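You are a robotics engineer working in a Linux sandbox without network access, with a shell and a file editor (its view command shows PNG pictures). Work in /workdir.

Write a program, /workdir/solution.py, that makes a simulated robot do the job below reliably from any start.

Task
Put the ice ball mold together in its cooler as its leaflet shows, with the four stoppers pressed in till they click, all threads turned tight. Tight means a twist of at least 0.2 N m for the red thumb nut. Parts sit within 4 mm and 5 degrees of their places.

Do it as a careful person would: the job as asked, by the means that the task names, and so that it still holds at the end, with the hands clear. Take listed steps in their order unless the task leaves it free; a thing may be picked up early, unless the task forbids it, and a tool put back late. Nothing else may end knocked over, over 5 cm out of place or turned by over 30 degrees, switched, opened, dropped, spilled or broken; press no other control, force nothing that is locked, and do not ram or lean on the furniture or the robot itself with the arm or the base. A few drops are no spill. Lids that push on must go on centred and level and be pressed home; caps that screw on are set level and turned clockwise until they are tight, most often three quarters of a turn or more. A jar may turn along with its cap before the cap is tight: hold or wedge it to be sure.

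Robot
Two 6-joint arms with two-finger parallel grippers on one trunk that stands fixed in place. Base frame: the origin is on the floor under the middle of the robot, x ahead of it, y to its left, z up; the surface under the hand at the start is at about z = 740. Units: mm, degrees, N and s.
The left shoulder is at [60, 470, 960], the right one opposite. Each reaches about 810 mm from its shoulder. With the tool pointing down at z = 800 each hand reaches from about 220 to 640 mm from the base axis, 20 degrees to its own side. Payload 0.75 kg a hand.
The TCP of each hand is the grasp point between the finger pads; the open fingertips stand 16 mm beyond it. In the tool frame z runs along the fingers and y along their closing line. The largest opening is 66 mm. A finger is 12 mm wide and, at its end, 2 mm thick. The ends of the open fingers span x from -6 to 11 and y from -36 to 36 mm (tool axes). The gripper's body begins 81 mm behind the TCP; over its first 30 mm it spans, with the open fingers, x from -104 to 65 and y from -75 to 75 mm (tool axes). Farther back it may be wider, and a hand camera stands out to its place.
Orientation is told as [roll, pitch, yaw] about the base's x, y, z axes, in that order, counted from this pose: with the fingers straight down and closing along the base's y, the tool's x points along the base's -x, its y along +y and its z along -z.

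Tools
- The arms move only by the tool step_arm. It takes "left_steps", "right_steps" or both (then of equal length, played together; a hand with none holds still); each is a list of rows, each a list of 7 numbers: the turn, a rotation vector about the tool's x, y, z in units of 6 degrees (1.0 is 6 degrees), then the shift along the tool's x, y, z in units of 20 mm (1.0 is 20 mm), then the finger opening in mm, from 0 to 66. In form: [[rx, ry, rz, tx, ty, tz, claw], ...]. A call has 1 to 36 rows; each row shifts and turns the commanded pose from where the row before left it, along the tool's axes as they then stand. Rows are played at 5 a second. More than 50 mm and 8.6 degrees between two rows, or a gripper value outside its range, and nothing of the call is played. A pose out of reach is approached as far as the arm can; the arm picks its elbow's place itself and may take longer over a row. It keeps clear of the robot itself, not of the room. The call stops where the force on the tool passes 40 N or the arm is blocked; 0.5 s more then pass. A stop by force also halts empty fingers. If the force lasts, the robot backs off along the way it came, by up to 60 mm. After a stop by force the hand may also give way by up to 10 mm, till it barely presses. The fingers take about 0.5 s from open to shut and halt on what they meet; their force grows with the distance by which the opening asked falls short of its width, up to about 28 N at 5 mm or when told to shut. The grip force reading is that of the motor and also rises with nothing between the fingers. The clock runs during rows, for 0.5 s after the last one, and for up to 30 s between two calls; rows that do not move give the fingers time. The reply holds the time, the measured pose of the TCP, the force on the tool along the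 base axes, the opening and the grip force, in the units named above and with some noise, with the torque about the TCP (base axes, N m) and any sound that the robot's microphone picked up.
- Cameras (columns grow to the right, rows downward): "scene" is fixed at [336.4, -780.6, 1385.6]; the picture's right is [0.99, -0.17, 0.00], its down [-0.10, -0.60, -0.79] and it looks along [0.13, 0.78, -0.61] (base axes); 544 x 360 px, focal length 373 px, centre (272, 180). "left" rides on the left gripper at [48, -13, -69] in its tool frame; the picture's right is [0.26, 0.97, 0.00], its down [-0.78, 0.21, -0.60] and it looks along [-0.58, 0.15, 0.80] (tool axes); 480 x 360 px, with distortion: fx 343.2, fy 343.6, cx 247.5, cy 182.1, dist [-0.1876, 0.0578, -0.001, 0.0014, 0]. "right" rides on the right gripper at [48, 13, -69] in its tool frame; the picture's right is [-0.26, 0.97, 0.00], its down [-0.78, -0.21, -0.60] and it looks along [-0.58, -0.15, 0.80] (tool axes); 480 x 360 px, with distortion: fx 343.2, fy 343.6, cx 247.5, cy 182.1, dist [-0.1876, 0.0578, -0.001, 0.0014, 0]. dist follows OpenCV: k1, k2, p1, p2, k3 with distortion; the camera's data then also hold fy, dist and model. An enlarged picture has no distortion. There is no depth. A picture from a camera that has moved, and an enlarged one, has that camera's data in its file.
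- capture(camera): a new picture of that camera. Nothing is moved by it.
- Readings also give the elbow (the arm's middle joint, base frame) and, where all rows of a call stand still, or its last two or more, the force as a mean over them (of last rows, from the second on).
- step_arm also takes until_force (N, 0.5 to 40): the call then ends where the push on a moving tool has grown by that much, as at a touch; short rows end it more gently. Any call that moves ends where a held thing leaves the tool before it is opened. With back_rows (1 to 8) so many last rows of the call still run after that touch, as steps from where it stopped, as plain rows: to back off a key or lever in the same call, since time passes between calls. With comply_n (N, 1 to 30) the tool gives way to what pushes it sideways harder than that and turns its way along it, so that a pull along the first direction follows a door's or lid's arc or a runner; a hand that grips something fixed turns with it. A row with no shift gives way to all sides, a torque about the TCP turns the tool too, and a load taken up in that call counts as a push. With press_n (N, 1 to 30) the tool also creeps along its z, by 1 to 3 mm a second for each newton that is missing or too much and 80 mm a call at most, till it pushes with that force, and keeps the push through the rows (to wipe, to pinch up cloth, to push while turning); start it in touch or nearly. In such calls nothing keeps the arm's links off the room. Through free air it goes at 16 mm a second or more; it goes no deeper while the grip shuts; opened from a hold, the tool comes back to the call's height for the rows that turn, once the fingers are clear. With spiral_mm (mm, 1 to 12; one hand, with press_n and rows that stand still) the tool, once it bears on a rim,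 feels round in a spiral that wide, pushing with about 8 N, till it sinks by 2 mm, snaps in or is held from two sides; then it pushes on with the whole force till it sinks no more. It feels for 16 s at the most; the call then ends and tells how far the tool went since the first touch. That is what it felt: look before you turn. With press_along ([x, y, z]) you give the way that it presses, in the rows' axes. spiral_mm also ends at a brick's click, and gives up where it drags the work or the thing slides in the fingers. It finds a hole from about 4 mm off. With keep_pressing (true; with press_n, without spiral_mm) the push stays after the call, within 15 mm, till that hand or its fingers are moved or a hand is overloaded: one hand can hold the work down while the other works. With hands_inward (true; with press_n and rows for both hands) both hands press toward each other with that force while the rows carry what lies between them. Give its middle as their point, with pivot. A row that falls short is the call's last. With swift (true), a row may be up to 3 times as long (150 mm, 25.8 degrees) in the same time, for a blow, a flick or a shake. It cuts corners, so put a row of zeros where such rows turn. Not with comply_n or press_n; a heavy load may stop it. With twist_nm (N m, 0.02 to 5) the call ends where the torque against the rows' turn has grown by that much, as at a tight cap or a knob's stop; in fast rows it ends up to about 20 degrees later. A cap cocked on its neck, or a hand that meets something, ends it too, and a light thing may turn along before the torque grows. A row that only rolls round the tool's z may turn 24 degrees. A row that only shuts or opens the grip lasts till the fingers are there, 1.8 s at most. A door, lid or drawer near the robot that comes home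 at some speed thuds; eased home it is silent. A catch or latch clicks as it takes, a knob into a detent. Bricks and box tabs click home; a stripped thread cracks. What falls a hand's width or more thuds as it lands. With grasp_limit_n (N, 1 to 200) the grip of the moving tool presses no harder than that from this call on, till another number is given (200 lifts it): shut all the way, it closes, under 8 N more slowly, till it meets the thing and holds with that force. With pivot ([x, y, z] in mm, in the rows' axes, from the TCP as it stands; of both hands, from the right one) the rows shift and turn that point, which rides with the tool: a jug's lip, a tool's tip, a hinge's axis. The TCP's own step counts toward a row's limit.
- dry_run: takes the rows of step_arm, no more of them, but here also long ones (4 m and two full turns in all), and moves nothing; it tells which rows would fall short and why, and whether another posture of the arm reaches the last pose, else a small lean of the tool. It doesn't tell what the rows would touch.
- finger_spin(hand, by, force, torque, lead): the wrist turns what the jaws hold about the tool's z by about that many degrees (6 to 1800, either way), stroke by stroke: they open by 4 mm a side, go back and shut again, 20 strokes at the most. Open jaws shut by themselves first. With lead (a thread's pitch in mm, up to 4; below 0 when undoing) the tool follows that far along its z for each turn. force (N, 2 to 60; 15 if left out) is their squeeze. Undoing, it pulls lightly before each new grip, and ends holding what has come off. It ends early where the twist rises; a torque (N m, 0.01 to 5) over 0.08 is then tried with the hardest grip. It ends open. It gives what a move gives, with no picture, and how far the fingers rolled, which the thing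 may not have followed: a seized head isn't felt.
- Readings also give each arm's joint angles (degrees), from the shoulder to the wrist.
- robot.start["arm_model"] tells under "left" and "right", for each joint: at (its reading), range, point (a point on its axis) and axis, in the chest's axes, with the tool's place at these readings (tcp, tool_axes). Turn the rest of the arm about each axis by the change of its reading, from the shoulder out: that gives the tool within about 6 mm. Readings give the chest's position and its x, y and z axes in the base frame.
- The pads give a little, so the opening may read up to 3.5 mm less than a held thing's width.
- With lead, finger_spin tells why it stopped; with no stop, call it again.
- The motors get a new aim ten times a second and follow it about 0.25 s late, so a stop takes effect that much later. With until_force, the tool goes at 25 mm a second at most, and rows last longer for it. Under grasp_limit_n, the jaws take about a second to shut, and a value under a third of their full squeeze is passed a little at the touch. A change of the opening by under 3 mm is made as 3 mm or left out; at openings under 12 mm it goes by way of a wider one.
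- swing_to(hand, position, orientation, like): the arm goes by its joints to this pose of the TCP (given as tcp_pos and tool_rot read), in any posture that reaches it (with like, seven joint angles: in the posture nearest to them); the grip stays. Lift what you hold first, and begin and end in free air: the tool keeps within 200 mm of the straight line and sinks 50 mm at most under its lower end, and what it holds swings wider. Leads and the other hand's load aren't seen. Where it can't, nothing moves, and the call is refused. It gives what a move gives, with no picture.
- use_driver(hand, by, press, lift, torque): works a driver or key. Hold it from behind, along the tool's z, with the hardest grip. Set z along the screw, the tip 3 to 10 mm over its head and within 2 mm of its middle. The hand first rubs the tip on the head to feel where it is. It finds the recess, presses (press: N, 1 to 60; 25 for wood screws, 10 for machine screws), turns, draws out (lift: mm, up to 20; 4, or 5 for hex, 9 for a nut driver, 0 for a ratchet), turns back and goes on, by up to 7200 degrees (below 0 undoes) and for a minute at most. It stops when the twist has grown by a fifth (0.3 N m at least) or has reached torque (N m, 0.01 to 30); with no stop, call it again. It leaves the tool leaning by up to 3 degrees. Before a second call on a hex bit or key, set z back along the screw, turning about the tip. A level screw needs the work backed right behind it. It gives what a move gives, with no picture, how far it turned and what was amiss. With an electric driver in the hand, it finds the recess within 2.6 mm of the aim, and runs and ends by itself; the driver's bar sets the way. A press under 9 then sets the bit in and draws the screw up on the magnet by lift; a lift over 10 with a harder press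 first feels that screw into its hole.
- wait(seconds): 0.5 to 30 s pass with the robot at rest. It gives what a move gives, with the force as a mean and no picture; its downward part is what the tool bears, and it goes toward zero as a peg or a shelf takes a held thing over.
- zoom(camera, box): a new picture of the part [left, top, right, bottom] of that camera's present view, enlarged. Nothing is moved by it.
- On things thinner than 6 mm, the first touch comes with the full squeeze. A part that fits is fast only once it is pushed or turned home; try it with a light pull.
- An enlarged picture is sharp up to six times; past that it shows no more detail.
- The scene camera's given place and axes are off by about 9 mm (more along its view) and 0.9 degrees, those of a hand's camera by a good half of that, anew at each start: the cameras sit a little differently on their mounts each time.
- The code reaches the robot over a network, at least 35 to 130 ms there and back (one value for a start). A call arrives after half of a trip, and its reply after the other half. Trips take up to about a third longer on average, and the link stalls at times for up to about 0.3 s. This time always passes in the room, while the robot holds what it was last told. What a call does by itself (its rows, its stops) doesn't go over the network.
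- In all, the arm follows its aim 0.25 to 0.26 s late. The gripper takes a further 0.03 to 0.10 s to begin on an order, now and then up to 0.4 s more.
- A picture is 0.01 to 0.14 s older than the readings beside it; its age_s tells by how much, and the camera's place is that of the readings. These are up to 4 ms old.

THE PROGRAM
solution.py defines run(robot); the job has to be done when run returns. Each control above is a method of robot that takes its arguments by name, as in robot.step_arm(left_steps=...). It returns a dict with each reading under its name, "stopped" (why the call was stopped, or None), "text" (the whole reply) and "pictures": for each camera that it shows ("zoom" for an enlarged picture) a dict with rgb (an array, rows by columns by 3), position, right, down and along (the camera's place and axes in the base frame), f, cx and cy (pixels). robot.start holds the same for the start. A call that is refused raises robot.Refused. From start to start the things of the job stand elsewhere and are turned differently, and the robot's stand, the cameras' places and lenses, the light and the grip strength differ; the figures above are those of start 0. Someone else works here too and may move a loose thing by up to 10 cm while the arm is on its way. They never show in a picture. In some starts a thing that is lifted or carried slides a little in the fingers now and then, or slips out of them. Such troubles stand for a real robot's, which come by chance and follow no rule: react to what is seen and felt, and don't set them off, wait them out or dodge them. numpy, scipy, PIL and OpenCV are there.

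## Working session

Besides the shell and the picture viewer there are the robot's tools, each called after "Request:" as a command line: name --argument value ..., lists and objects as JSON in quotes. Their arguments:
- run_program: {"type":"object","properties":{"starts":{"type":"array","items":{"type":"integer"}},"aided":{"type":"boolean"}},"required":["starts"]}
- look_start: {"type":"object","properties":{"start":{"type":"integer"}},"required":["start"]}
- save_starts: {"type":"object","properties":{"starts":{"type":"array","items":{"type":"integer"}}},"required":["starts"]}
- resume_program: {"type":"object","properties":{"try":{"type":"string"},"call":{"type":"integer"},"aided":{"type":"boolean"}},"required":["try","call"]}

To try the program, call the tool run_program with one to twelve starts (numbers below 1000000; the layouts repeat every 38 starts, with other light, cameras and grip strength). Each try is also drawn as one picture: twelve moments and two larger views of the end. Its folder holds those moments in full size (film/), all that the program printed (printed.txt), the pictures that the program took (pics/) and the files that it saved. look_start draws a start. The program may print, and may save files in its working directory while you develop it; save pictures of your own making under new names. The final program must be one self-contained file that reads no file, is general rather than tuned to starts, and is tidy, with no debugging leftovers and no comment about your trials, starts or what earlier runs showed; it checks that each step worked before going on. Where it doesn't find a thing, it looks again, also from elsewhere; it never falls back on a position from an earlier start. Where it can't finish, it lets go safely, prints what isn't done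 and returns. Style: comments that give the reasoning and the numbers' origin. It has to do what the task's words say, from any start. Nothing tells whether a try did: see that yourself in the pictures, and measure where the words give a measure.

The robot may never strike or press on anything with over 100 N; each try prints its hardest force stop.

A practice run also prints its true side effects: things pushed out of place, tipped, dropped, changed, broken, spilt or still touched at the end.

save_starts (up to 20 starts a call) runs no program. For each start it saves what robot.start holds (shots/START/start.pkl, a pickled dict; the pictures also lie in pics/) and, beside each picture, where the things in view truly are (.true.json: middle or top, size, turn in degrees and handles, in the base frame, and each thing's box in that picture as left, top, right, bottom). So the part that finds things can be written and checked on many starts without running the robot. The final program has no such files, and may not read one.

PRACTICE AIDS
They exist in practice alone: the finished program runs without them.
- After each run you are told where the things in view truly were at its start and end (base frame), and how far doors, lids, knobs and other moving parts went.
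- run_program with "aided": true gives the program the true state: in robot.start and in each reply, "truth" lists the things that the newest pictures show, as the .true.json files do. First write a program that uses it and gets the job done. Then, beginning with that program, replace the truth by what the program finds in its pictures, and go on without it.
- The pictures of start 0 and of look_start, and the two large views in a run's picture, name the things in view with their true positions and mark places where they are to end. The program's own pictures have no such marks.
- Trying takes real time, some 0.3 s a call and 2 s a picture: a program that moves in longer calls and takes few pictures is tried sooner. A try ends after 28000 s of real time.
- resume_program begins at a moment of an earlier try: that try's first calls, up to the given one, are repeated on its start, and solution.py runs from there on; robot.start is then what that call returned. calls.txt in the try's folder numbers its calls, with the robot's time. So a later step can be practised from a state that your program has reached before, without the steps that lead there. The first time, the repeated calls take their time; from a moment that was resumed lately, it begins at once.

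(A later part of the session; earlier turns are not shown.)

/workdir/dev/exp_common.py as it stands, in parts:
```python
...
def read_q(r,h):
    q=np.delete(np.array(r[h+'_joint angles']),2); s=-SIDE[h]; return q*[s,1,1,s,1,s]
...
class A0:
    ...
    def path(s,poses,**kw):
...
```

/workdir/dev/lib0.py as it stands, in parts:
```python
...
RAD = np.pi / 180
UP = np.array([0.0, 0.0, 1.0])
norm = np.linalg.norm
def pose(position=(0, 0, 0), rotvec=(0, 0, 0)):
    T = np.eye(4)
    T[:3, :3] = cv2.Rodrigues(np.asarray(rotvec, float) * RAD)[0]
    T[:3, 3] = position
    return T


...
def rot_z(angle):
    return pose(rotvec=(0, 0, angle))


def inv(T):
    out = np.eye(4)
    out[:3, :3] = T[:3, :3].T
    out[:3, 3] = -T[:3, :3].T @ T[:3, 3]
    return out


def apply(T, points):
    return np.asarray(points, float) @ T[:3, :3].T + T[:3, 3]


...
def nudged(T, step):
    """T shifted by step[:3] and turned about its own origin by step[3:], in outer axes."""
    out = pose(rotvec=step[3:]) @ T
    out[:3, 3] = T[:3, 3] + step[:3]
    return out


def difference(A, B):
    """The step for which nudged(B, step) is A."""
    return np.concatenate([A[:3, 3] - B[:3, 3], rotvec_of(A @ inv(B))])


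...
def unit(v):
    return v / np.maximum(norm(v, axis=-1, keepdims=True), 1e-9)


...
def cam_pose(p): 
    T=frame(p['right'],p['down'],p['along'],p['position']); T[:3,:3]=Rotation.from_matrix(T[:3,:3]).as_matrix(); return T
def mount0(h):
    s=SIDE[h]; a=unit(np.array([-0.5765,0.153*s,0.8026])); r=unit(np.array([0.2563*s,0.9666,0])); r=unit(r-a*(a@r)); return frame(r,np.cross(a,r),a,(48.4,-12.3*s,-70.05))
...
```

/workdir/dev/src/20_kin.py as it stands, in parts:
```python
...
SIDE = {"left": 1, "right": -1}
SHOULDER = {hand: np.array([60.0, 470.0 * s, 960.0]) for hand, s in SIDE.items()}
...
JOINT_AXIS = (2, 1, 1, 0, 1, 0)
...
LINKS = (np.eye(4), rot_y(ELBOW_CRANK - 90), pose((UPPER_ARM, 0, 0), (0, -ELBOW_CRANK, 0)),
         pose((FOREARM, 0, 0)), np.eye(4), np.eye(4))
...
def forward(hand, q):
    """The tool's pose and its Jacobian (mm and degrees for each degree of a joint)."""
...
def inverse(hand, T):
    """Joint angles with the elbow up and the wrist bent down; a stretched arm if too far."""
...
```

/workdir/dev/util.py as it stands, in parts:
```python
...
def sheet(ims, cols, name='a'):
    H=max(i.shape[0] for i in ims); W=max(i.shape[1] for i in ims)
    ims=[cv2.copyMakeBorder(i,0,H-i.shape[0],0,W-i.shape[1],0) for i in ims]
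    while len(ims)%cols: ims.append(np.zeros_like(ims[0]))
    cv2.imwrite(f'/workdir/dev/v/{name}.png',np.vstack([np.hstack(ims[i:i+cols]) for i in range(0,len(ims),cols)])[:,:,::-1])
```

View /workdir/dev/v/a.png

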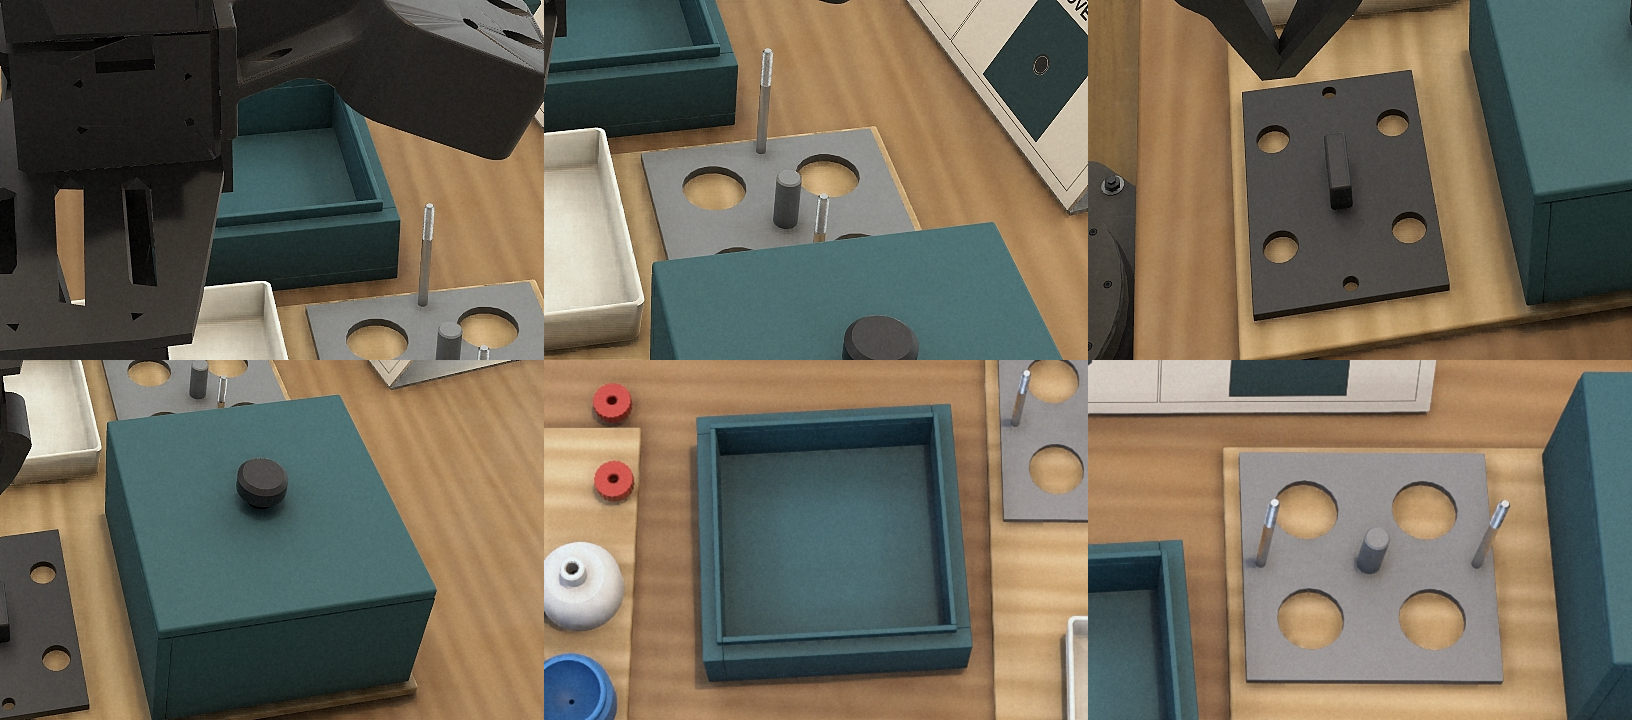

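```bash
cd /workdir/dev; cat > src/30_shape.py <<'EOF'
# ----------------------------------------------------------------------------
# Solid models. Every part is a few profiles swept round a circle or a
# rectangle, and is the same when mirrored in x or in y.
# ----------------------------------------------------------------------------


class Sweep:
    """A profile of (radius, height) corners, given anticlockwise round the material.

    With `longer` it is swept round a rectangle whose half sides are radius + longer and
    radius. The profile's two ends make no edges. A bore takes material away instead.
    """

    CELL, MARGIN = 0.25, 20.0

    def __init__(self, profile, longer=None, at=(0, 0), bore=False):
        self.profile = np.array(profile, float)
        self.longer, self.at, self.bore = longer, np.array(at, float), bore
        size = ((self.profile.max(0) + 2 * self.MARGIN) / self.CELL).astype(int)
        corners = np.round((self.profile + self.MARGIN) / self.CELL).astype(np.int32)
        corners[self.profile[:, 0] == 0, 0] = 0
        inside = cv2.fillPoly(np.zeros(size[::-1], np.uint8), [corners], 1)
        self.field = self.CELL * (cv2.distanceTransform(1 - inside, cv2.DIST_L2, 5)
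                                  - cv2.distanceTransform(inside, cv2.DIST_L2, 5))

    def distance(self, points):
        x, y = np.abs(points[..., 0]) - self.at[0], np.abs(points[..., 1]) - self.at[1]
        r = np.hypot(x, y) if self.longer is None else np.maximum(x - self.longer, y)
        if self.bore:
            return self.profile[1, 0] - r
        rows, cols = self.field.shape
        col = np.clip((r + self.MARGIN) / self.CELL + 0.5, 0, cols - 1)
        row = np.clip((points[..., 2] + self.MARGIN) / self.CELL + 0.5, 0, rows - 1)
        return self.field[row.astype(int), col.astype(int)]

    def outline(self, radius):
        """Points round the sweep at one radius, their outward directions and their spacing."""
        if self.longer is None:
            angle = np.arange(72) * 5 * RAD
            out = np.column_stack([np.cos(angle), np.sin(angle), 0 * angle])
            return radius * out, out, radius * 5 * RAD
        half = np.array([radius + self.longer, radius, 0])
        points, outs = [], []
        for out in np.array([(1, 0, 0), (0, 1, 0), (-1, 0, 0), (0, -1, 0)], float):
            along = np.cross(UP, out)
            n = int(max(abs(along @ half) - 2.5, 0) / 1.5)
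            points += [out * half + along * 1.5 * k for k in range(-n, n + 1)]
            outs += [out] * (2 * n + 1)
        return np.array(points), np.array(outs), 1.5

    def edges(self):
        """Rows of point, direction, the normals of the two faces that meet there, and length."""
        def rows(point, direction, one, other, length):
            columns = np.broadcast_arrays(point, direction, one, other)
            return np.column_stack(list(columns) + [np.full(len(columns[0]), length)])

        found = []
        slope = unit(np.diff(self.profile, axis=0))
        for k, (radius, height) in enumerate(self.profile[1:-1]):
            points, out, spacing = self.outline(radius)
            one, other = (out * dz - UP * dr for dr, dz in slope[k:k + 2])
            found.append(rows(points + UP * height, np.cross(UP, out), one, other, spacing))
        sides = 72 if self.longer is None else 4
        angle = np.arange(sides) * 2 * np.pi / sides
        out = np.column_stack([np.cos(angle), np.sin(angle), 0 * angle])
        nxt = np.roll(out, -1, axis=0)
        corner = unit(out + nxt) if self.longer is None else out + nxt
        for a, b, (dr, dz) in zip(self.profile, self.profile[1:], slope):
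            n = int(norm(b - a) / 1.5) if abs(dz) > 0.2 else 0
            for k in range(n):
                radius, height = a + (b - a) * (k + 0.5) / n
                points = corner * (radius + np.array([self.longer or 0, 0, 0])) + UP * height
                found.append(rows(points, unit(corner * dr + UP * dz), out * dz - UP * dr,
                                  nxt * dz - UP * dr, norm(b - a) / n))
        found = np.vstack(found)
        places = sorted({(sx * self.at[0], sy * self.at[1]) for sx in (1, -1) for sy in (1, -1)})
        return np.vstack([found + np.r_[place, np.zeros(11)] for place in places])


class Shape:
    """A part's solid: its distance field, and its edges as a camera sees them."""

    def __init__(self, *sweeps):
        self.sweeps = sweeps
        edges = np.vstack([sweep.edges() for sweep in sweeps])
        self.point, self.direction, self.one, self.other = np.split(edges[:, :12], 4, axis=1)
        self.length = edges[:, 12]
        self.sharp = np.sum(self.one * self.other, axis=1) < 0.8
        self.height = self.point[:, 2].max()
        self.middle = UP * self.height / 2
        self.reach = norm(self.point - self.middle, axis=1).max()

    def distance(self, points):
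        """Signed distance of points from the solid, true up to about 20 mm."""
        d = np.full(points.shape[:-1], np.inf)
        for sweep in self.sweeps:
            d = (np.maximum if sweep.bore else np.minimum)(d, sweep.distance(points))
        return d

    def hides(self, points, eye, margin=0.0):
        """Which points have this solid between them and the eye."""
        ray = unit(eye - points)
        nearest = np.sum((self.middle - points) * ray, axis=1)
        miss = norm(points + ray * nearest[:, None] - self.middle, axis=1)
        near = np.flatnonzero((miss < self.reach + margin) & (nearest > -self.reach))
        hidden = np.zeros(len(points), bool)
        if len(near):
            steps = (np.maximum(nearest[near] - self.reach, 0)[:, None]
                     + np.arange(0, 2 * self.reach, 1.5))
            marched = points[near, None] + ray[near, None] * steps[..., None]
            hidden[near] = self.distance(marched).min(axis=1) < margin
        return hidden

    def facing(self, eye):
        """Edges that show from the eye unless something hides them, and which are outlines."""
        one = np.sum((eye - self.point) * self.one, axis=1) > 0
        other = np.sum((eye - self.point) * self.other, axis=1) > 0
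        index = np.flatnonzero((one != other) | (one & other & self.sharp))
        return index, (one != other)[index]


EOF
cat > dims.py <<'EOF'
D0=dict(c_wall=50,c_lip=74.5,c_in=72,c_floor=8, p_in=68.5,p_floor=3,p_tw=6,p_tl=12,p_th=26,
 k_t=4,k_hole=18,k_p=34,k_post=7,k_ph=34,k_rod=60,
 l_t=6,l_hole=10,l_rod=4,l_tw=6,l_tl=12,
 h_top=96,h_kr=13,h_k0=106,h_sr=7,
 u_foot=17,u_f=4,u_sh=30,u_lip=25,u_in=22.5,
 d_z1=14,d_r2=26.5,d_r3=23,d_r4=18,d_top=33,d_neck=7.5,d_hole=4,
 n_r=12,n_hub=6,n_0=4,n_h=14,n_hole=3,
 s_stem=4,s_0=9,s_tip=3,w_r=9,w_h=9,w_in=4.5)
def shapes(D):
    from lib1 import Shape,Sweep
    class d: pass
    d.__dict__; [setattr(d,k,v) for k,v in D.items()]
    def bore(r,t,at): return Sweep([(r+1,t),(r,t),(r,0),(r+1,0)],at=at,bore=True)
    return dict(
 cooler=lambda:Shape(Sweep([(0,0),(85,0),(85,d.c_wall),(d.c_lip,d.c_wall),(d.c_lip,56),(d.c_in,56),(d.c_in,d.c_floor),(0,d.c_floor)],0)),
 pan=lambda:Shape(Sweep([(0,0),(71,0),(71,30),(d.p_in,30),(d.p_in,d.p_floor),(0,d.p_floor)],0),Sweep([(0,3),(d.p_tw,3),(d.p_tw,d.p_th),(0,d.p_th)],d.p_tl)),
 carrier=lambda:Shape(Sweep([(0,0),(71,0),(71,d.k_t),(0,d.k_t)],0),bore(d.k_hole,d.k_t,(d.k_p,d.k_p)),Sweep([(0,4),(d.k_post,4),(d.k_post,d.k_ph),(0,d.k_ph)]),Sweep([(0,4),(3,4),(3,81),(2,82),(0,82)],at=(d.k_rod,0))),
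 plate=lambda:Shape(Sweep([(0,0),(50,0),(50,d.l_t),(0,d.l_t)],20),bore(d.l_hole,d.l_t,(d.k_p,d.k_p)),bore(d.l_rod,d.l_t,(d.k_rod,0)),Sweep([(0,d.l_t),(d.l_tw,d.l_t),(d.l_tw,26),(0,26)],d.l_tl)),
 hood=lambda:Shape(Sweep([(0,0),(85,0),(85,d.h_top),(0,d.h_top)],0),Sweep([(0,d.h_top),(d.h_sr,d.h_top),(d.h_sr,d.h_k0-2),(d.h_kr,d.h_k0),(d.h_kr,118),(d.h_kr-2,120),(0,120)])),
 cup=lambda:Shape(Sweep([(0,0),(d.u_foot,0),(d.u_foot,d.u_f),(28,d.u_f),(28,d.u_sh),(d.u_lip,d.u_sh),(d.u_lip,36),(d.u_in,36),(20,26),(0,14)])),
 dome=lambda:Shape(Sweep([(0,0),(28,0),(28,d.d_z1),(d.d_r2,21),(d.d_r3,28),(d.d_r4,d.d_top),(d.d_neck,d.d_top),(d.d_neck,45),(d.d_hole,45),(d.d_hole,30)])),
 nut=lambda:Shape(Sweep([(d.n_hole,0),(d.n_hub,0),(d.n_hub,d.n_0),(d.n_r,d.n_0),(d.n_r,d.n_h),(d.n_hole,d.n_h),(d.n_hole,0.1)])),
 stopper=lambda:Shape(Sweep([(0,0),(d.s_tip,0),(d.s_stem,2),(d.s_stem,d.s_0),(8,d.s_0),(8,22),(7,23),(0,23)])),
 socket=lambda:Shape(Sweep([(0,0),(d.w_r,0),(d.w_r,d.w_h),(d.w_in,d.w_h),(d.w_in,1)])))
EOF
cat > fit0.py <<'EOF'
from scipy.optimize import least_squares
class V0:
    def __init__(s,p,hand=None):
        s.rgb=p['rgb']; s.f=p['f']; s.c=np.array([p['cx'],p['cy']])-0.5; s.size=np.array(s.rgb.shape[1::-1])
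        s.im=cv2.GaussianBlur(s.rgb.astype(np.float32),(0,0),0.7); s.ok=np.ones(s.rgb.shape[:2],np.uint8)
        if hand:
            for sy in (1,-1):
                P=np.array([(x,sy*y,z) for x,y,z in [(-6,33,16),(8,33,16),(-6,36,16),(8,36,16),(-26,33,-30),(26,33,-30),(-26,56,-30),(26,56,-30),(-30,33,-70),(-30,56,-70),(10,33,-70)]])
                u=s.project(apply(inv(mount0(hand)),P)); cv2.fillConvexPoly(s.ok,cv2.convexHull(u.astype(np.int32)),0)
            s.ok=cv2.erode(s.ok,np.ones((25,25),np.uint8))
    def project(s,X): return s.f*X[...,:2]/X[...,2:]+s.c
    def inside(s,u):
        ok=((u>4)&(u<s.size-5)).all(1); i=np.where(ok[:,None],u,0).astype(int); return ok&(s.ok[i[:,1],i[:,0]]>0)
def samples(v,sh,T,others,spacing=2.5):
    eye=inv(T)[:3,3]; i,outl=sh.facing(eye)
    X=apply(T,sh.point[i]); k=X[:,2]>30; i,X,outl=i[k],X[k],outl[k]
    u=v.project(X); t=v.project(X+0.1*sh.direction[i]@T[:3,:3].T)-u
    L=norm(t,axis=1)*10*sh.length[i]; k=v.inside(u)&(np.diff(np.r_[0,np.cumsum(L)//spacing])>0)
    i,X,u,t,outl=i[k],X[k],u[k],unit(t[k]),outl[k]
    k=~sh.hides(sh.point[i]+0.5*unit(sh.one[i]+sh.other[i]),eye)
    for s2,T2 in others:
        I=inv(T2); k&=~s2.hides(apply(I,X),I[:3,3])
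    return i[k],X[k],u[k],t[k],outl[k]
def cands(v,u,t,R):
    n=np.column_stack([t[:,1],-t[:,0]]); s=np.arange(-R-1,R+1.01,0.5)
    pr=0
    for a in (-1.5,0,1.5):
        m=(u[:,None]+a*t[:,None]+s[None,:,None]*n[:,None]).astype(np.float32)
        pr=pr+cv2.remap(v.im,m[...,0],m[...,1],cv2.INTER_CUBIC,borderMode=cv2.BORDER_REPLICATE)/3
    g=norm(pr[:,2:]-pr[:,:-2],axis=2); a,b,c=g[:,:-2],g[:,1:-1],g[:,2:]
    pk=(b>a)&(b>=c); d=s[2:-2]+0.25*(a-c)/np.minimum(a-2*b+c,-1e-6)
    w=pk*b*b/(b*b+25)*b/(g.max(1,keepdims=True)+1e-6)
    o=np.argsort(-w,1)[:,:4]; w=np.take_along_axis(w,o,1)
    return n,np.where(w>0,np.take_along_axis(d,o,1),0),w
def jac(v,X,n,o):
    g=v.f/X[:,2:]*np.column_stack([n,-np.sum(n*X[:,:2],1)/X[:,2]])
    return np.hstack([g,np.cross(X-o,g)*RAD])
def em(J,d,w,sigmas,P=np.eye(6)*1e-4):
    x=np.zeros(6)
    for sg in sigmas:
        r=d-(J@x)[:,None]; e=w*np.exp(-r*r/2/sg**2); e/=e.sum(1,keepdims=True)+0.1
        W=e.sum(1); H=J.T@(J*W[:,None])/sg**2
        x=x+np.linalg.solve(H+P,J.T@(e*r).sum(1)/sg**2-P@x)
    return x,W,(e*r).sum(1)/(W+1e-9),H
def all_samples(v,C,things):
    I=inv(C); TT=[(sh,I@T) for _,sh,T in things]; out=[]
    for k,(sh,T) in enumerate(TT):
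        if T[2,3]<40 or (np.abs(v.project(T[:3,3])-v.size/2)>v.size/2+v.f*sh.reach*1.5/T[2,3]).any(): continue
        s=samples(v,sh,T,[o for j,o in enumerate(TT) if j!=k and norm(o[1][:3,3]-T[:3,3])<sh.reach+o[0].reach+80])
        if len(s[0]): out.append((k,)+s)
    return out
def fitcam(v,C,things,Rs=(12,6,3,2)):
    for R in Rs:
        S=all_samples(v,C,things)
        if not S: return C,0,0,None
        X,u,t=(np.vstack([s[j] for s in S]) for j in (2,3,4)); outl=np.concatenate([s[5] for s in S])
        if R>4: X,u,t=X[outl],u[outl],t[outl]
        if len(X)<10: return C,0,0,None
        n,d,w=cands(v,u,t,R); J=jac(v,X,n,0)
        x,W,r,H=em(J,d,w,np.geomspace(R/1.5,max(R/5,0.6),8),np.diag([1/100]*3+[1/4]*3))
        C=C@inv(nudged(np.eye(4),x))
    return C,W.mean(),np.sqrt((W*r*r).sum()/W.sum()),H
def draw(v,C,things,k=2):
    im=cv2.resize(v.rgb,None,fx=k,fy=k,interpolation=cv2.INTER_CUBIC)
    for s in all_samples(v,C,things):
        for u,o in zip(s[3],s[5]): cv2.circle(im,tuple(np.round((u+0.5)*k-0.5).astype(int)),0 if k<2 else 1,(0,255,0) if o else (255,0,255),-1)
    return im
def true_things(T,S):
    return [(t['name'].split()[-1],S[t['name'].split()[-1]],pose((*t['centre'][:2],t['foot_top_z'][0]),(0,0,t['yaw']))) for t in T if t['tilt']<3]
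EOF
cat lib0.py src/30_shape.py fit0.py > lib1.py
cat > e1.py <<'EOF'
import sys
from lib1 import *; from dims import *; from util import *
S={k:f() for k,f in shapes(D0).items()}
s=int(sys.argv[1]); st,out,zs=pickle.load(open(f'../runs/007_start{s}/data.pkl','rb'))
th=true_things(st['truth'],S); res=[]; ims=[]
for k,(h,cmd,r,z) in enumerate(out):
    p=z['pictures']['zoom']; v=V0(p,h); C0=cam_pose(p)
    bx=[(np.array(t['box'],float),true_things([t],S)[0]) for t in z['truth'] if 'box' in t and t['tilt']<3]
    if k==0: print(z['truth'][0])
    # oriented edge search over camera turns
    g=[cv2.Sobel(v.im,-1,*a)/8 for a in ((1,0),(0,1))]; xx,yy,xy=(g[0]**2).sum(2),(g[1]**2).sum(2),(g[0]*g[1]).sum(2)
    A,B=[cv2.copyMakeBorder(cv2.GaussianBlur(m/(xx+yy+200)*v.ok,(0,0),2),50,50,50,50,0) for m in (xx-yy,2*xy)]
    best=(-1,)
    for rz in (-4,-2,0,2,4):
        C=C0@rot_z(rz); Sm=all_samples(v,C,th); u,t,o=(np.concatenate([s[j] for s in Sm]) for j in (3,4,5)); acc=np.zeros((91,91))
        for (x,y),(tx,ty) in zip(np.round(u[o]).astype(int),t[o]): acc+=A[y+5:y+96,x+5:x+96]*(ty*ty-tx*tx)-B[y+5:y+96,x+5:x+96]*2*tx*ty
        iy,ix=np.unravel_index(acc.argmax(),acc.shape)
        if acc.max()>best[0]: best=(acc.max(),C@pose(rotvec=((iy-45)/v.f/RAD/1.1,-(ix-45)/v.f/RAD/1.1,0)))
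    C,q,rms,H=fitcam(v,best[1],th,(12,8,5,3,2)); res.append((C,q,rms,H))
    if k%10==0: ims.append(draw(v,C,th,1)); print(k,h,round(q,2),round(rms,2),difference(C,C0))
sheet(ims,3,f'c{s}'); pickle.dump(res,open(f'cams{s}.pkl','wb'))
EOF
export OMP_NUM_THREADS=1 OPENBLAS_NUM_THREADS=1; time (python3 e1.py 1 & python3 e1.py 34 >/dev/null; wait)
```

```text
{'name': 'mold cooler', 'centre': [427.0, 87.0, 768.0], 'size': [170.0, 170.0, 56.0], 'yaw': -89.0, 'tilt': 0, 'foot_top_z': [740.0, 796.0]}
0 left 0.66 0.61 [-0.84 -5.21 -4.41  3.93 -0.38 -2.52]
10 left 0.7 0.61 [-2.36 -7.72 -2.21  1.02 -3.88 -1.31]
20 left 0.65 0.62 [-6.64 -4.03  2.76  2.79 -3.8  -1.52]
30 left 0.64 0.68 [-7.77 -8.87  5.2   3.33 -3.14 -1.48]
40 left 0.67 0.59 [-4.21 -2.66  2.04  3.3  -1.54 -3.53]
50 left 0.67 0.64 [-3.03 -4.85 -2.09  4.11 -1.92 -2.03]
60 right 0.71 0.57 [-0.15  8.51 -5.99 -0.04  0.11  2.4 ]
70 right 0.71 0.56 [ 8.2   3.92 -6.27  0.54  0.52  1.99]
80 right 0.67 0.57 [-3.72  0.55 -7.97 -0.39 -0.31  2.09]
90 right 0.72 0.55 [11.58 -3.85 -2.49 -0.33  0.2   2.5 ]
100 right 0.69 0.56 [14.42  5.49  0.74 -0.51 -0.08  2.44]
110 right 0.72 0.55 [10.33 -2.73 -0.64 -0.11 -0.52  2.44]
real	1m15.384s
user	2m22.153s
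sys	0m2.439s
```

View /workdir/dev/v/c1.png

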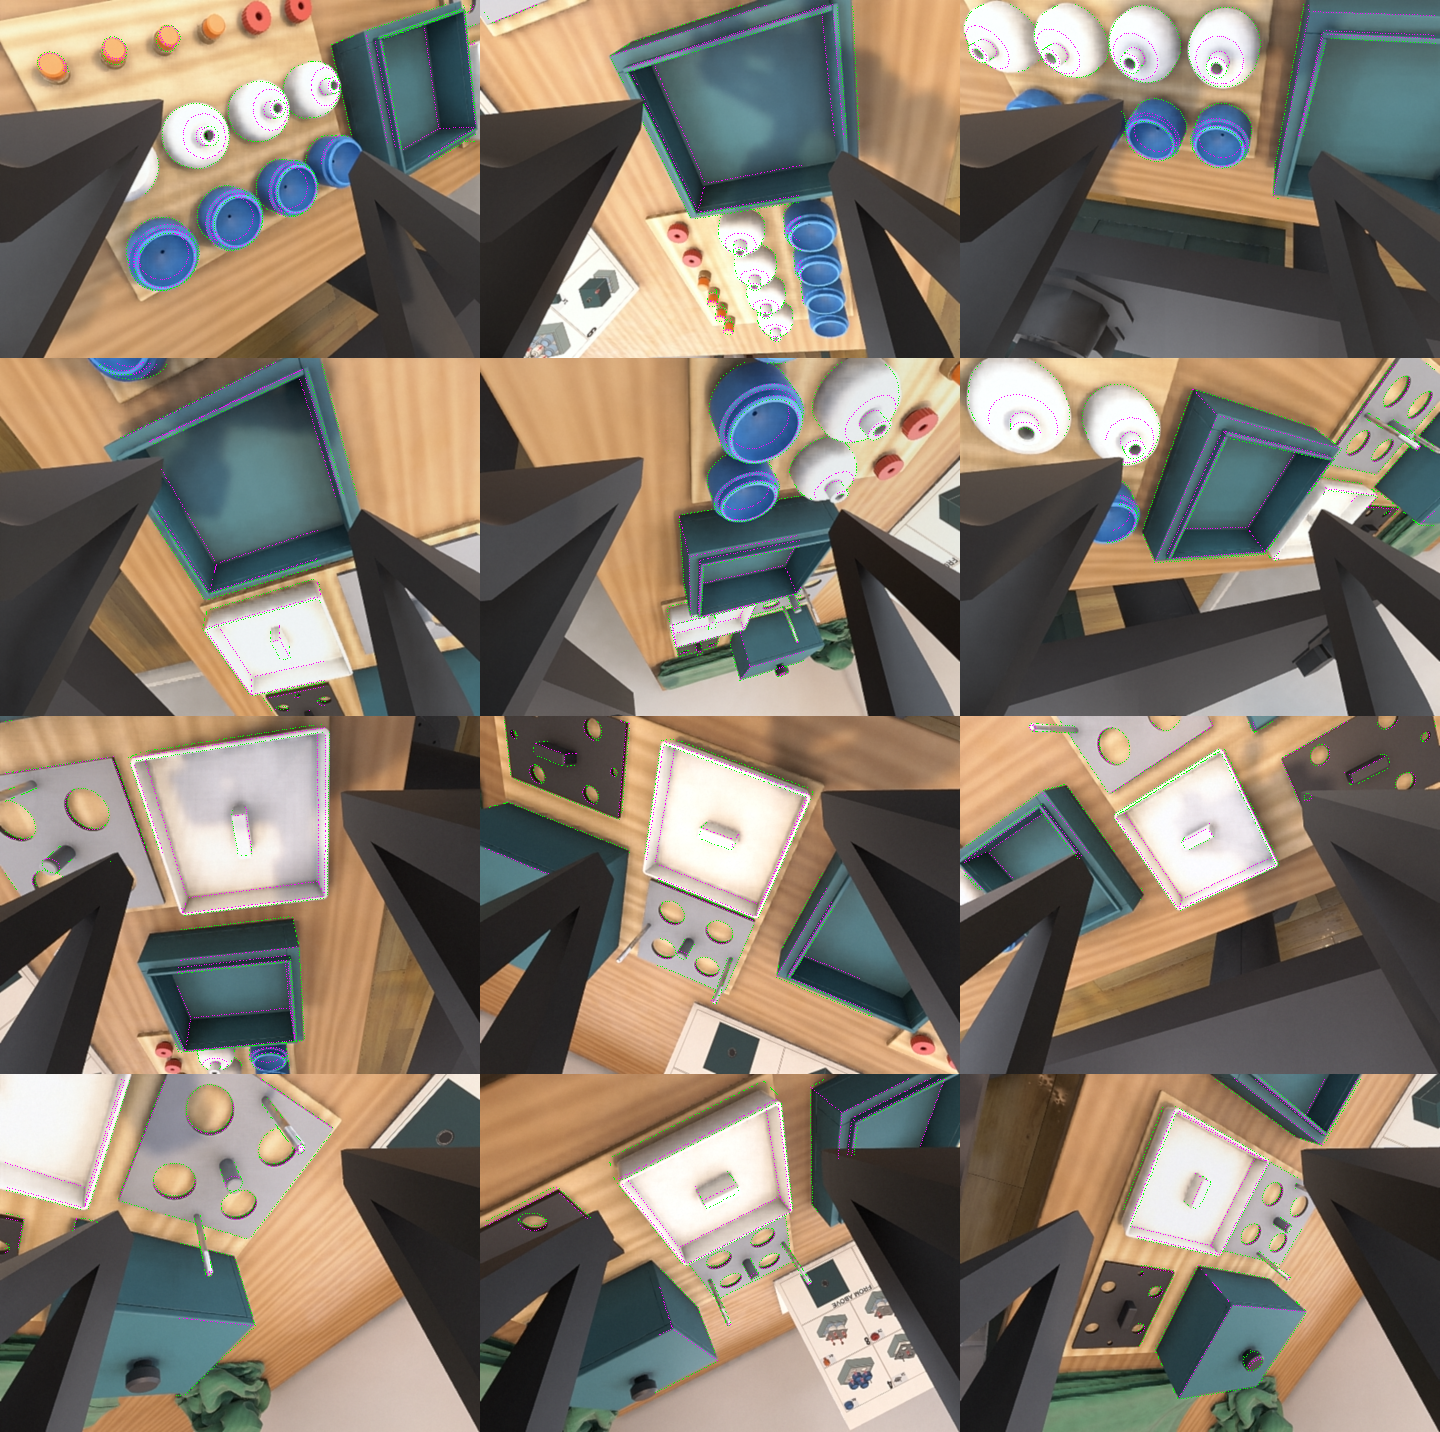

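```bash
cd /workdir/dev; export OMP_NUM_THREADS=1 OPENBLAS_NUM_THREADS=1; (python3 e1.py 0 >/dev/null; python3 e1.py 8 >/dev/null) &
cat > e2.py <<'EOF'
import sys,os,json
from lib1 import *; from dims import *; from util import *
s=int(sys.argv[1]); free=int(sys.argv[2]); its=int(sys.argv[3])
st,out,zs=pickle.load(open(f'../runs/007_start{s}/data.pkl','rb'))
D=dict(D0); 
if os.path.exists('D.json'): D.update(json.load(open('D.json')))
D={k:v+0.0137 for k,v in D.items()} if free else D
S={k:f() for k,f in shapes(D).items()}
th=true_things(st['truth'],S)
if s in (1,8):
    a=[t for t in th if t[0]=='stopper']; b=a[-1][2]
    th.append(('stopper',S['stopper'],b@pose((42,0,0))))
    th+=[('socket',S['socket'],t[2]@pose((0,0,-2))) for t in th if t[0]=='stopper']
    th+=[('nut',S['nut'],b@pose((x,0,-2))) for x in (87,131)][:2 if s==1 else 1]
cams=[c[0] for c in pickle.load(open(f'cams{s}.pkl','rb'))]
if os.path.exists(f'ba{s}.pkl'):
    r_,t_=pickle.load(open(f'ba{s}.pkl','rb')); cams=[c[0] for c in r_]; th=[(n,S[n],T) for n,T in t_]
if os.path.exists(f'init{s}.pkl'): cams=pickle.load(open(f'init{s}.pkl','rb'))
V=[V0(o[3]['pictures']['zoom'],o[0]) for o in out]
keys=list(D) if free else []; own=dict(c=['cooler'],p=['pan'],k=['carrier','plate'],l=['plate'],h=['hood'],u=['cup'],d=['dome'],n=['nut'],s=['stopper'],w=['socket'])
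for it in range(its):
    dP={}
    for j,k in enumerate(keys):
        for n in own[k[0]]:
            p=shapes({**D,k:D[k]+1e-4})[n]().point
            if p.shape==S[n].point.shape: dP.setdefault(n,[]).append((j,(p-S[n].point)/1e-4))
    N=len(keys)+3*len(th); H=np.eye(N)*3; g=np.zeros(N); res=[]
    for c,v in enumerate(V):
        C,q,rms,Hc=fitcam(v,cams[c],th,(3,2) if it==0 else (2,)); cams[c]=C; res.append((C,q,rms,Hc))
        if q<0.55: continue
        Js=[];Ks=[];ds=[];ws=[]
        for k,i,X,u,t,o in all_samples(v,C,th):
            n,d,w=cands(v,u,t,3); T=inv(C)@th[k][2]; Jo=jac(v,X,n,T[:3,3]); K=np.zeros((len(i),N)); gl=Jo[:,:3]@T[:3,:3]
            for j,dp in dP.get(th[k][0],[]): K[:,j]=(gl*dp[i]).sum(1)
            b=len(keys)+3*k; K[:,b:b+2]=gl[:,:2]; K[:,b+2]=Jo[:,3:]@T[:3,2]*(th[k][1].reach>50)
            Js.append(jac(v,X,n,0));Ks.append(K);ds.append(d);ws.append(w)
        J,K,d,w=map(np.vstack,(Js,Ks,ds,ws)); sg=1.2 if it<its-2 else 0.8
        e=w*np.exp(-d*d/2/sg**2); e/=e.sum(1,keepdims=True)+0.1; W=e.sum(1); r=(e*d).sum(1)
        A=np.linalg.inv(J.T@(J*W[:,None])+1e-3*np.eye(6)); B=K.T@(J*W[:,None])
        H+=K.T@(K*W[:,None])-B@A@B.T; g+=K.T@r-B@A@(J.T@r)
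    x=1.4*np.linalg.solve(H,g)
    for j,k in enumerate(keys): D[k]+=x[j]
    if free: S={k:f() for k,f in shapes(D).items()}
    x=x[len(keys):].reshape(-1,3); th=[(n,S[n],T@pose((a,b,0),(0,0,c))) for (n,_,T),(a,b,c) in zip(th,x)]
    print(it,np.median([r[1] for r in res]),np.median([r[2] for r in res]),np.abs(x).max(),flush=True)
if free: print({k:round(float(v),1) for k,v in D.items()}); json.dump(D,open('D.json','w'))
pickle.dump((res,[(n,T) for n,_,T in th]),open(f'ba{s}.pkl','wb'))
EOF
time python3 e2.py 1 1 9; wait
```

```text
0 0.7000714452581085 0.5734423140594727 1.8945350756132786
1 0.745129785523242 0.48597600859076373 0.5346401329028718
2 0.7616941502233969 0.4523216276917875 0.2828471198240461
3 0.7871314193706329 0.4133366148483576 0.24214748432870786
4 0.788236349974569 0.39500393151068364 0.25617242553090513
5 0.7899792262503507 0.39560599339804026 0.2365413968311385
6 0.7895332599253002 0.3951237000355996 0.2724669413826089
7 0.7900604940186937 0.3937878562686531 0.26983620066286307
8 0.7915712551378922 0.37541843379094375 0.26070620127304833
{'c_wall': 47.9, 'c_lip': 75.3, 'c_in': 72.4, 'c_floor': 10.6, 'p_in': 71.0, 'p_floor': -0.9, 'p_tw': 5.6, 'p_tl': 13.8, 'p_th': 28.3, 'k_t': 5.7, 'k_hole': 18.6, 'k_p': 34.1, 'k_post': 6.6, 'k_ph': 39.3, 'k_rod': 61.1, 'l_t': 5.0, 'l_hole': 8.8, 'l_rod': 3.7, 'l_tw': 5.1, 'l_tl': 12.2, 'h_top': 95.2, 'h_kr': 15.7, 'h_k0': 106.2, 'h_sr': 8.6, 'u_foot': 22.3, 'u_f': 5.5, 'u_sh': 29.4, 'u_lip': 24.3, 'u_in': 21.3, 'd_z1': 18.6, 'd_r2': 27.1, 'd_r3': 23.8, 'd_r4': 21.0, 'd_top': 32.2, 'd_neck': 8.1, 'd_hole': 3.8, 'n_r': 12.9, 'n_hub': 7.9, 'n_0': 6.0, 'n_h': 15.3, 'n_hole': 3.4, 's_stem': 5.1, 's_0': 10.4, 's_tip': 3.0, 'w_r': 8.7, 'w_h': 13.9, 'w_in': 5.5}
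real	1m58.958s
user	1m53.180s
sys	0m4.542s
```

```bash
cd /workdir/dev; export OMP_NUM_THREADS=1 OPENBLAS_NUM_THREADS=1; python3 -c "
import json; D=json.load(open('D.json')); D.update(p_in=69,p_floor=2); json.dump(D,open('D.json','w'))"
(python3 e2.py 34 0 4 | tail -1; python3 e2.py 0 0 4|tail -1) & python3 e2.py 8 0 4 | tail -1; wait
cat > e3.py <<'EOF'
import sys
from lib1 import *
np.set_printoptions(precision=2,suppress=True,linewidth=220)
def grav(h,q):
    # rough gravity torque per joint
    T=pose(SHOULDER[h]); fr=[]
    for j,(l,a) in enumerate(zip(LINKS,JOINT_AXIS)):
        T=T@l@pose(rotvec=np.eye(3)[a]*q[j]); fr.append(T)
    ms=[(1,0.793,(206,0,15)),(2,0.322,(106,0,0)),(3,0.415,(-49,0,0)),(4,0.115,(47,0,10)),(5,0.6,(112,0,22))]
    return np.array([sum(m*9.81e-3*np.cross(apply(fr[k],c)-fr[j][:3,3],-UP)@fr[j][:3,JOINT_AXIS[j]] for k,m,c in ms if k>=j) for j in range(6)])
def load(s,h):
    st,out,zs=pickle.load(open(f'../runs/007_start{s}/data.pkl','rb')); res,_=pickle.load(open(f'ba{s}.pkl','rb')); R=[]
    for (hh,cmd,r,z),(C,qq,rms,H) in zip(out,res):
        if hh!=h or qq<0.65: continue
        q=inverse(h,cam_pose(z['pictures']['zoom'])@inv(mount0(h))); q=(q+read_q(r,h))/2
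        R.append(dict(q=q,qc=inverse(h,cmd),C=C,H=H,g=grav(h,q),r=r))
    return R
if __name__=='__main__':
  ALL={}
  for s in (1,34,0,8):
    for h in SIDE:
        R=ALL[s,h]=load(s,h)
        def resid(x,mode):
            o=[]
            for d in R:
                q=d['q']+x[:6]
                if mode>=1: q=q+x[12:18]*d['g']
                if mode>=2: q=q+x[18:24]*np.tanh(d['g']/0.05)
                o.append(difference(d['C'],forward(h,q)[0]@nudged(mount0(h),x[6:12]))*[1,1,1,5,5,5])
            return np.r_[np.ravel(o),x*0.1]
        for mode in (0,1,2):
            f=least_squares(resid,np.zeros(24),args=(mode,),loss='soft_l1')
            e=f.fun[:-24].reshape(-1,6)/[1,1,1,5,5,5]
            print(s,h,len(R),mode,'res',1.48*np.median(np.abs(e),0),'off',f.x[:6],'mnt',f.x[6:12],f.x[13:18] if mode else '',f.x[21:24] if mode>1 else '')
  pickle.dump(ALL,open('kin.pkl','wb'))
EOF
python3 e3.py
```

```text
3 0.7746773252585111 0.44564754977807874 0.0495755452304196
3 0.8003320435123567 0.3731949485231242 0.0811863961244513
3 0.8059381503160491 0.38405349822765134 0.0734131057023655
1 left 59 0 res [2.26 1.74 2.18 0.24 0.3  0.14] off [-1.85 -0.2   0.44  3.8  -1.37 -1.7 ] mnt [ 0.3  -3.91 -1.35  0.35  0.13  1.35]  
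1 left 59 1 res [2.03 2.18 1.26 0.21 0.25 0.13] off [-1.85 -1.12  0.07  3.83 -1.27 -1.73] mnt [ 0.33 -3.98 -0.48  0.38  0.16  1.37] [ 0.13  0.13 -0.44  1.31  1.46] 
1 left 59 2 res [2.04 2.22 1.18 0.22 0.27 0.11] off [-1.86 -0.56  0.02  3.84 -1.27 -1.73] mnt [ 0.35 -3.99 -0.46  0.39  0.17  1.37] [ 0.13  0.14 -0.27  0.8   1.59] [-0.05  0.09 -0.01]
1 right 60 0 res [0.76 0.88 0.75 0.16 0.15 0.08] off [ 0.23 -0.48  0.59 -0.52 -0.76  0.61] mnt [-9.08  2.    6.25 -0.1   0.3  -2.5 ]  
1 right 60 1 res [0.78 0.88 0.69 0.13 0.1  0.1 ] off [ 0.23 -0.5   0.36 -0.52 -0.75  0.61] mnt [-9.14  2.01  6.37 -0.11  0.28 -2.51] [0.   0.07 0.4  0.04 0.46] 
1 right 60 2 res [0.77 0.84 0.72 0.14 0.1  0.09] off [ 0.23 -0.25  0.19 -0.52 -0.74  0.6 ] mnt [-9.14  2.01  6.38 -0.11  0.28 -2.51] [ 0.    0.06  0.44  0.24 -1.66] [-0.01 -0.04  0.15]
34 left 58 0 res [1.75 1.   0.92 0.23 0.28 0.11] off [-1.55  0.25 -0.38  3.84  0.17 -0.93] mnt [ 4.53 -0.06 -0.75  0.27  0.66 -1.79]  
34 left 58 1 res [1.56 1.18 1.1  0.18 0.27 0.12] off [-1.55 -0.06  0.02  3.84  0.2  -0.96] mnt [ 4.43 -0.1  -0.3   0.29  0.63 -1.77] [ 0.05 -0.13  0.1   0.85  2.17] 
34 left 58 2 res [1.54 1.22 0.95 0.18 0.24 0.11] off [-1.55 -0.28 -0.11  3.86  0.2  -0.96] mnt [ 4.42 -0.08 -0.31  0.29  0.62 -1.78] [ 0.03 -0.06  0.46  0.76  2.77] [-0.1   0.02 -0.06]
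34 right 56 0 res [1.55 2.01 1.86 0.24 0.26 0.12] off [-0.61  0.39 -0.68  0.21  1.89  0.95] mnt [-8.08 -1.13 12.9   0.15 -0.15  0.51]  
34 right 56 1 res [1.28 2.11 1.1  0.26 0.27 0.11] off [-0.62  0.74 -1.15  0.19  1.93  0.91] mnt [-7.87 -1.13 12.98  0.14 -0.17  0.5 ] [-0.06  0.11  0.3  -0.1   2.18] 
34 right 56 2 res [1.18 1.99 1.1  0.28 0.27 0.1 ] off [-0.63  0.85 -0.45  0.2   1.95  0.9 ] mnt [-7.84 -1.16 13.1   0.15 -0.16  0.51] [-0.05  0.03  0.72 -0.33  9.91] [-0.1   0.04 -0.54]
0 left 59 0 res [1.35 1.44 1.15 0.26 0.17 0.08] off [-0.54  0.37 -0.54  1.98  1.11 -2.82] mnt [-2.75 -2.41  1.93  0.49  0.23 -0.17]  
0 left 59 1 res [1.41 1.19 1.09 0.24 0.14 0.08] off [-0.55  0.4  -0.58  2.01  1.11 -2.83] mnt [-2.71 -2.43  1.81  0.49  0.24 -0.17] [-0.    0.02 -0.67  0.67  0.14] 
0 left 59 2 res [1.38 1.21 1.05 0.24 0.15 0.08] off [-0.55  0.29 -0.3   2.01  1.1  -2.83] mnt [-2.68 -2.43  1.75  0.49  0.24 -0.17] [-0.01  0.03 -0.68  0.07  0.91] [-0.01  0.11 -0.05]
0 right 60 0 res [1.22 1.12 0.62 0.14 0.21 0.07] off [ 1.06  0.18 -0.23 -3.14  0.24  2.47] mnt [-0.61  3.35 -3.79  0.33 -0.34 -0.41]  
0 right 60 1 res [1.15 1.06 0.64 0.12 0.16 0.08] off [ 1.06  0.13  0.09 -3.13  0.25  2.48] mnt [-0.64  3.36 -3.68  0.33 -0.35 -0.42] [ 0.01 -0.1   0.3   0.08  0.23] 
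0 right 60 2 res [1.15 1.08 0.61 0.13 0.15 0.08] off [ 1.06 -0.01  0.04 -3.13  0.25  2.48] mnt [-0.64  3.36 -3.69  0.33 -0.35 -0.42] [ 0.01 -0.09  0.4   0.18 -1.27] [-0.02 -0.02  0.09]
8 left 60 0 res [0.4  0.59 0.51 0.09 0.11 0.04] off [ 0.6   0.07 -0.31 -1.    1.14  1.9 ] mnt [ 2.53 -0.45 -4.18  0.2  -0.3   1.75]  
8 left 60 1 res [0.4  0.55 0.41 0.1  0.1  0.04] off [ 0.6   0.14 -0.05 -1.    1.14  1.9 ] mnt [ 2.56 -0.48 -4.14  0.2  -0.3   1.76] [-0.01 -0.08 -0.08  0.1   0.2 ] 
8 left 60 2 res [0.36 0.55 0.4  0.09 0.1  0.04] off [ 0.6   0.13 -0.03 -1.    1.15  1.9 ] mnt [ 2.56 -0.47 -4.14  0.2  -0.3   1.76] [-0.01 -0.08 -0.06 -0.14 -0.74] [-0.01  0.06  0.06]
8 right 60 0 res [1.21 1.   0.78 0.17 0.14 0.08] off [ 0.47 -0.57  0.8  -1.2  -1.1   2.17] mnt [ 5.17  1.43 -9.14  0.12 -0.05  1.93]  
8 right 60 1 res [1.15 0.95 0.88 0.15 0.13 0.07] off [ 0.47 -0.77  1.48 -1.2  -1.07  2.17] mnt [ 5.13  1.43 -8.9   0.12 -0.05  1.92] [ 0.04 -0.21  0.06  0.4   0.68] 
8 right 60 2 res [1.15 0.96 0.87 0.15 0.13 0.08] off [ 0.47 -0.68  0.76 -1.2  -1.06  2.17] mnt [ 5.12  1.43 -8.85  0.12 -0.06  1.92] [ 0.04 -0.22  0.04  0.4   2.21] [ 0.01  0.01 -0.11]
```

```bash
cd /workdir/dev; export OMP_NUM_THREADS=1 OPENBLAS_NUM_THREADS=1; cat > e4.py <<'EOF'
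from lib1 import *
np.set_printoptions(precision=2,suppress=True,linewidth=220)
ALL=pickle.load(open('kin.pkl','rb'))
for (s,h),R in ALL.items():
    def resid(x,mode):
        o=[]
        for d in R:
            q=d['q']+x[:6]; e=x[12:]
            if mode=='gain': q=q+e[:6]*(d['q']-[0,20,80,0,70,0])/100
            if mode=='play': q=q+e[:6]*np.clip((d['qc']-d['q']-np.median([a['qc']-a['q'] for a in R],0))/0.2,-1,1)
            T=forward(h,q)[0]@nudged(mount0(h),x[6:12])
            if mode=='base': T=pose(SHOULDER[h])@pose(e[:3],(e[3],e[4],0))@pose(-SHOULDER[h])@T
            if mode=='focal': T=T@pose((0,0,e[0]*(T[2,3]-770)/-T[2,2]/100))
            o.append(difference(d['C'],T)*[1,1,1,5,5,5])
        return np.r_[np.ravel(o),x*0.1]
    for mode in ('gain','play','base','focal'):
        f=least_squares(resid,np.zeros(18),args=(mode,),loss='soft_l1')
        e=f.fun[:-18].reshape(-1,6)/[1,1,1,5,5,5]
        print(s,h[0],mode,'res',1.48*np.median(np.abs(e),0),'mnt',f.x[6:9],f.x[12:])
EOF
python3 e4.py
```

```text
1 l gain res [2.13 1.47 1.34 0.31 0.3  0.14] mnt [-0.29 -3.77  1.08] [ 0.67  1.64  0.45 -0.16  0.09  0.02]
1 l play res [2.25 2.08 1.72 0.28 0.27 0.15] mnt [ 0.44 -3.96 -0.99] [-0.02  0.24  0.09 -0.06  0.05  0.  ]
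1 l base res [0.55 0.57 0.48 0.08 0.14 0.04] mnt [ 0.22 -2.52  0.16] [-7.06 -3.68  0.54  0.23 -0.5   0.  ]
1 l focal res [2.28 1.81 2.13 0.25 0.29 0.14] mnt [-0.33 -3.74 -0.41] [-0.34  0.    0.    0.    0.    0.  ]
1 r gain res [0.7  0.77 0.68 0.14 0.11 0.12] mnt [-9.26  1.99  6.95] [ 0.36 -0.01 -0.09 -0.37 -0.13  0.05]
1 r play res [0.75 0.8  0.71 0.16 0.16 0.09] mnt [-9.13  1.98  6.38] [ 0.   -0.    0.01  0.08 -0.01  0.06]
1 r base res [0.74 0.85 0.71 0.13 0.12 0.1 ] mnt [-9.2   1.95  6.87] [-1.22 -0.61  0.74 -0.07  0.28  0.  ]
1 r focal res [0.88 0.82 0.77 0.16 0.15 0.08] mnt [-10.09   1.8    7.76] [-0.5  0.   0.   0.   0.   0. ]
34 l gain res [1.3  1.17 0.99 0.23 0.26 0.12] mnt [ 4.43 -0.06 -0.07] [ 0.13  0.77  0.51 -0.25  0.15  0.02]
34 l play res [1.76 1.06 0.92 0.24 0.27 0.11] mnt [ 4.58 -0.08 -0.79] [ 0.   -0.03 -0.01 -0.05 -0.02 -0.02]
34 l base res [0.6  0.71 0.6  0.1  0.14 0.05] mnt [ 5.21  0.66 -0.66] [-2.29 -3.53  0.55  0.31 -0.18  0.  ]
34 l focal res [1.75 1.   0.92 0.23 0.28 0.11] mnt [ 4.62 -0.08 -0.9 ] [0.05 0.   0.   0.   0.   0.  ]
34 r gain res [1.2  1.83 1.04 0.29 0.3  0.13] mnt [-7.91 -1.26 12.74] [-0.11 -0.16  0.51 -0.14  0.36 -0.05]
34 r play res [1.15 1.32 1.49 0.21 0.27 0.16] mnt [-7.81 -0.98 13.47] [-0.12 -0.1   0.08 -0.12 -0.07 -0.13]
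34 r base res [0.5  0.67 0.63 0.12 0.12 0.1 ] mnt [-6.49 -0.87 12.65] [ 5.69 -1.69  1.05  0.04  0.4   0.  ]
34 r focal res [1.45 2.05 1.85 0.24 0.26 0.11] mnt [-6.6  -0.81 10.84] [0.74 0.   0.   0.   0.   0.  ]
0 l gain res [1.09 1.02 1.13 0.28 0.19 0.09] mnt [-2.77 -2.32  1.87] [-0.19  0.53  0.69  0.53  0.04 -0.04]
0 l play res [1.27 1.32 1.28 0.27 0.19 0.08] mnt [-2.78 -2.38  1.89] [ 0.03  0.06  0.03 -0.09  0.01  0.03]
0 l base res [0.89 0.77 0.54 0.1  0.18 0.06] mnt [-2.58 -2.43  1.54] [ 2.47 -2.07  0.38  0.14 -0.45  0.  ]
0 l focal res [1.27 1.14 1.02 0.26 0.17 0.08] mnt [-0.89 -2.9  -0.78] [0.96 0.   0.   0.   0.   0.  ]
0 r gain res [0.61 0.73 0.68 0.14 0.18 0.09] mnt [-0.65  3.31 -3.34] [ 0.01  0.66  0.68 -0.29  0.39  0.02]
0 r play res [1.09 1.01 0.75 0.15 0.16 0.06] mnt [-0.66  3.4  -3.62] [0.03 0.05 0.05 0.06 0.04 0.04]
0 r base res [0.6  0.71 0.47 0.1  0.12 0.05] mnt [-0.49  3.2  -3.99] [ 0.32  2.35  0.42 -0.18  0.14  0.  ]
0 r focal res [1.18 1.06 0.58 0.14 0.21 0.07] mnt [-0.28  3.44 -4.25] [0.16 0.   0.   0.   0.   0.  ]
8 l gain res [0.42 0.42 0.41 0.1  0.09 0.04] mnt [ 2.52 -0.5  -3.95] [0.05 0.2  0.33 0.04 0.13 0.02]
8 l play res [0.41 0.61 0.52 0.1  0.1  0.04] mnt [ 2.53 -0.45 -4.16] [ 0.01 -0.    0.    0.01 -0.01  0.02]
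8 l base res [0.41 0.48 0.35 0.07 0.1  0.04] mnt [ 2.52 -0.8  -4.39] [ 1.85  0.27 -0.33 -0.05 -0.1   0.  ]
8 l focal res [0.42 0.61 0.51 0.09 0.11 0.04] mnt [ 2.32 -0.4  -3.86] [-0.1  0.   0.   0.   0.   0. ]
8 r gain res [0.9  0.77 0.83 0.19 0.13 0.08] mnt [ 4.96  1.38 -8.23] [ 0.51  0.53  0.18 -0.07 -0.2   0.05]
8 r play res [1.23 1.12 0.78 0.14 0.15 0.08] mnt [ 5.16  1.42 -9.06] [ 0.03 -0.02  0.02 -0.04  0.02  0.01]
8 r base res [0.87 0.76 0.79 0.12 0.13 0.08] mnt [ 4.88  1.27 -7.99] [-2.03 -0.35  1.16  0.03 -0.25  0.  ]
8 r focal res [1.15 1.1  0.76 0.17 0.15 0.07] mnt [ 3.81  1.07 -7.2 ] [-0.65  0.    0.    0.    0.    0.  ]
```

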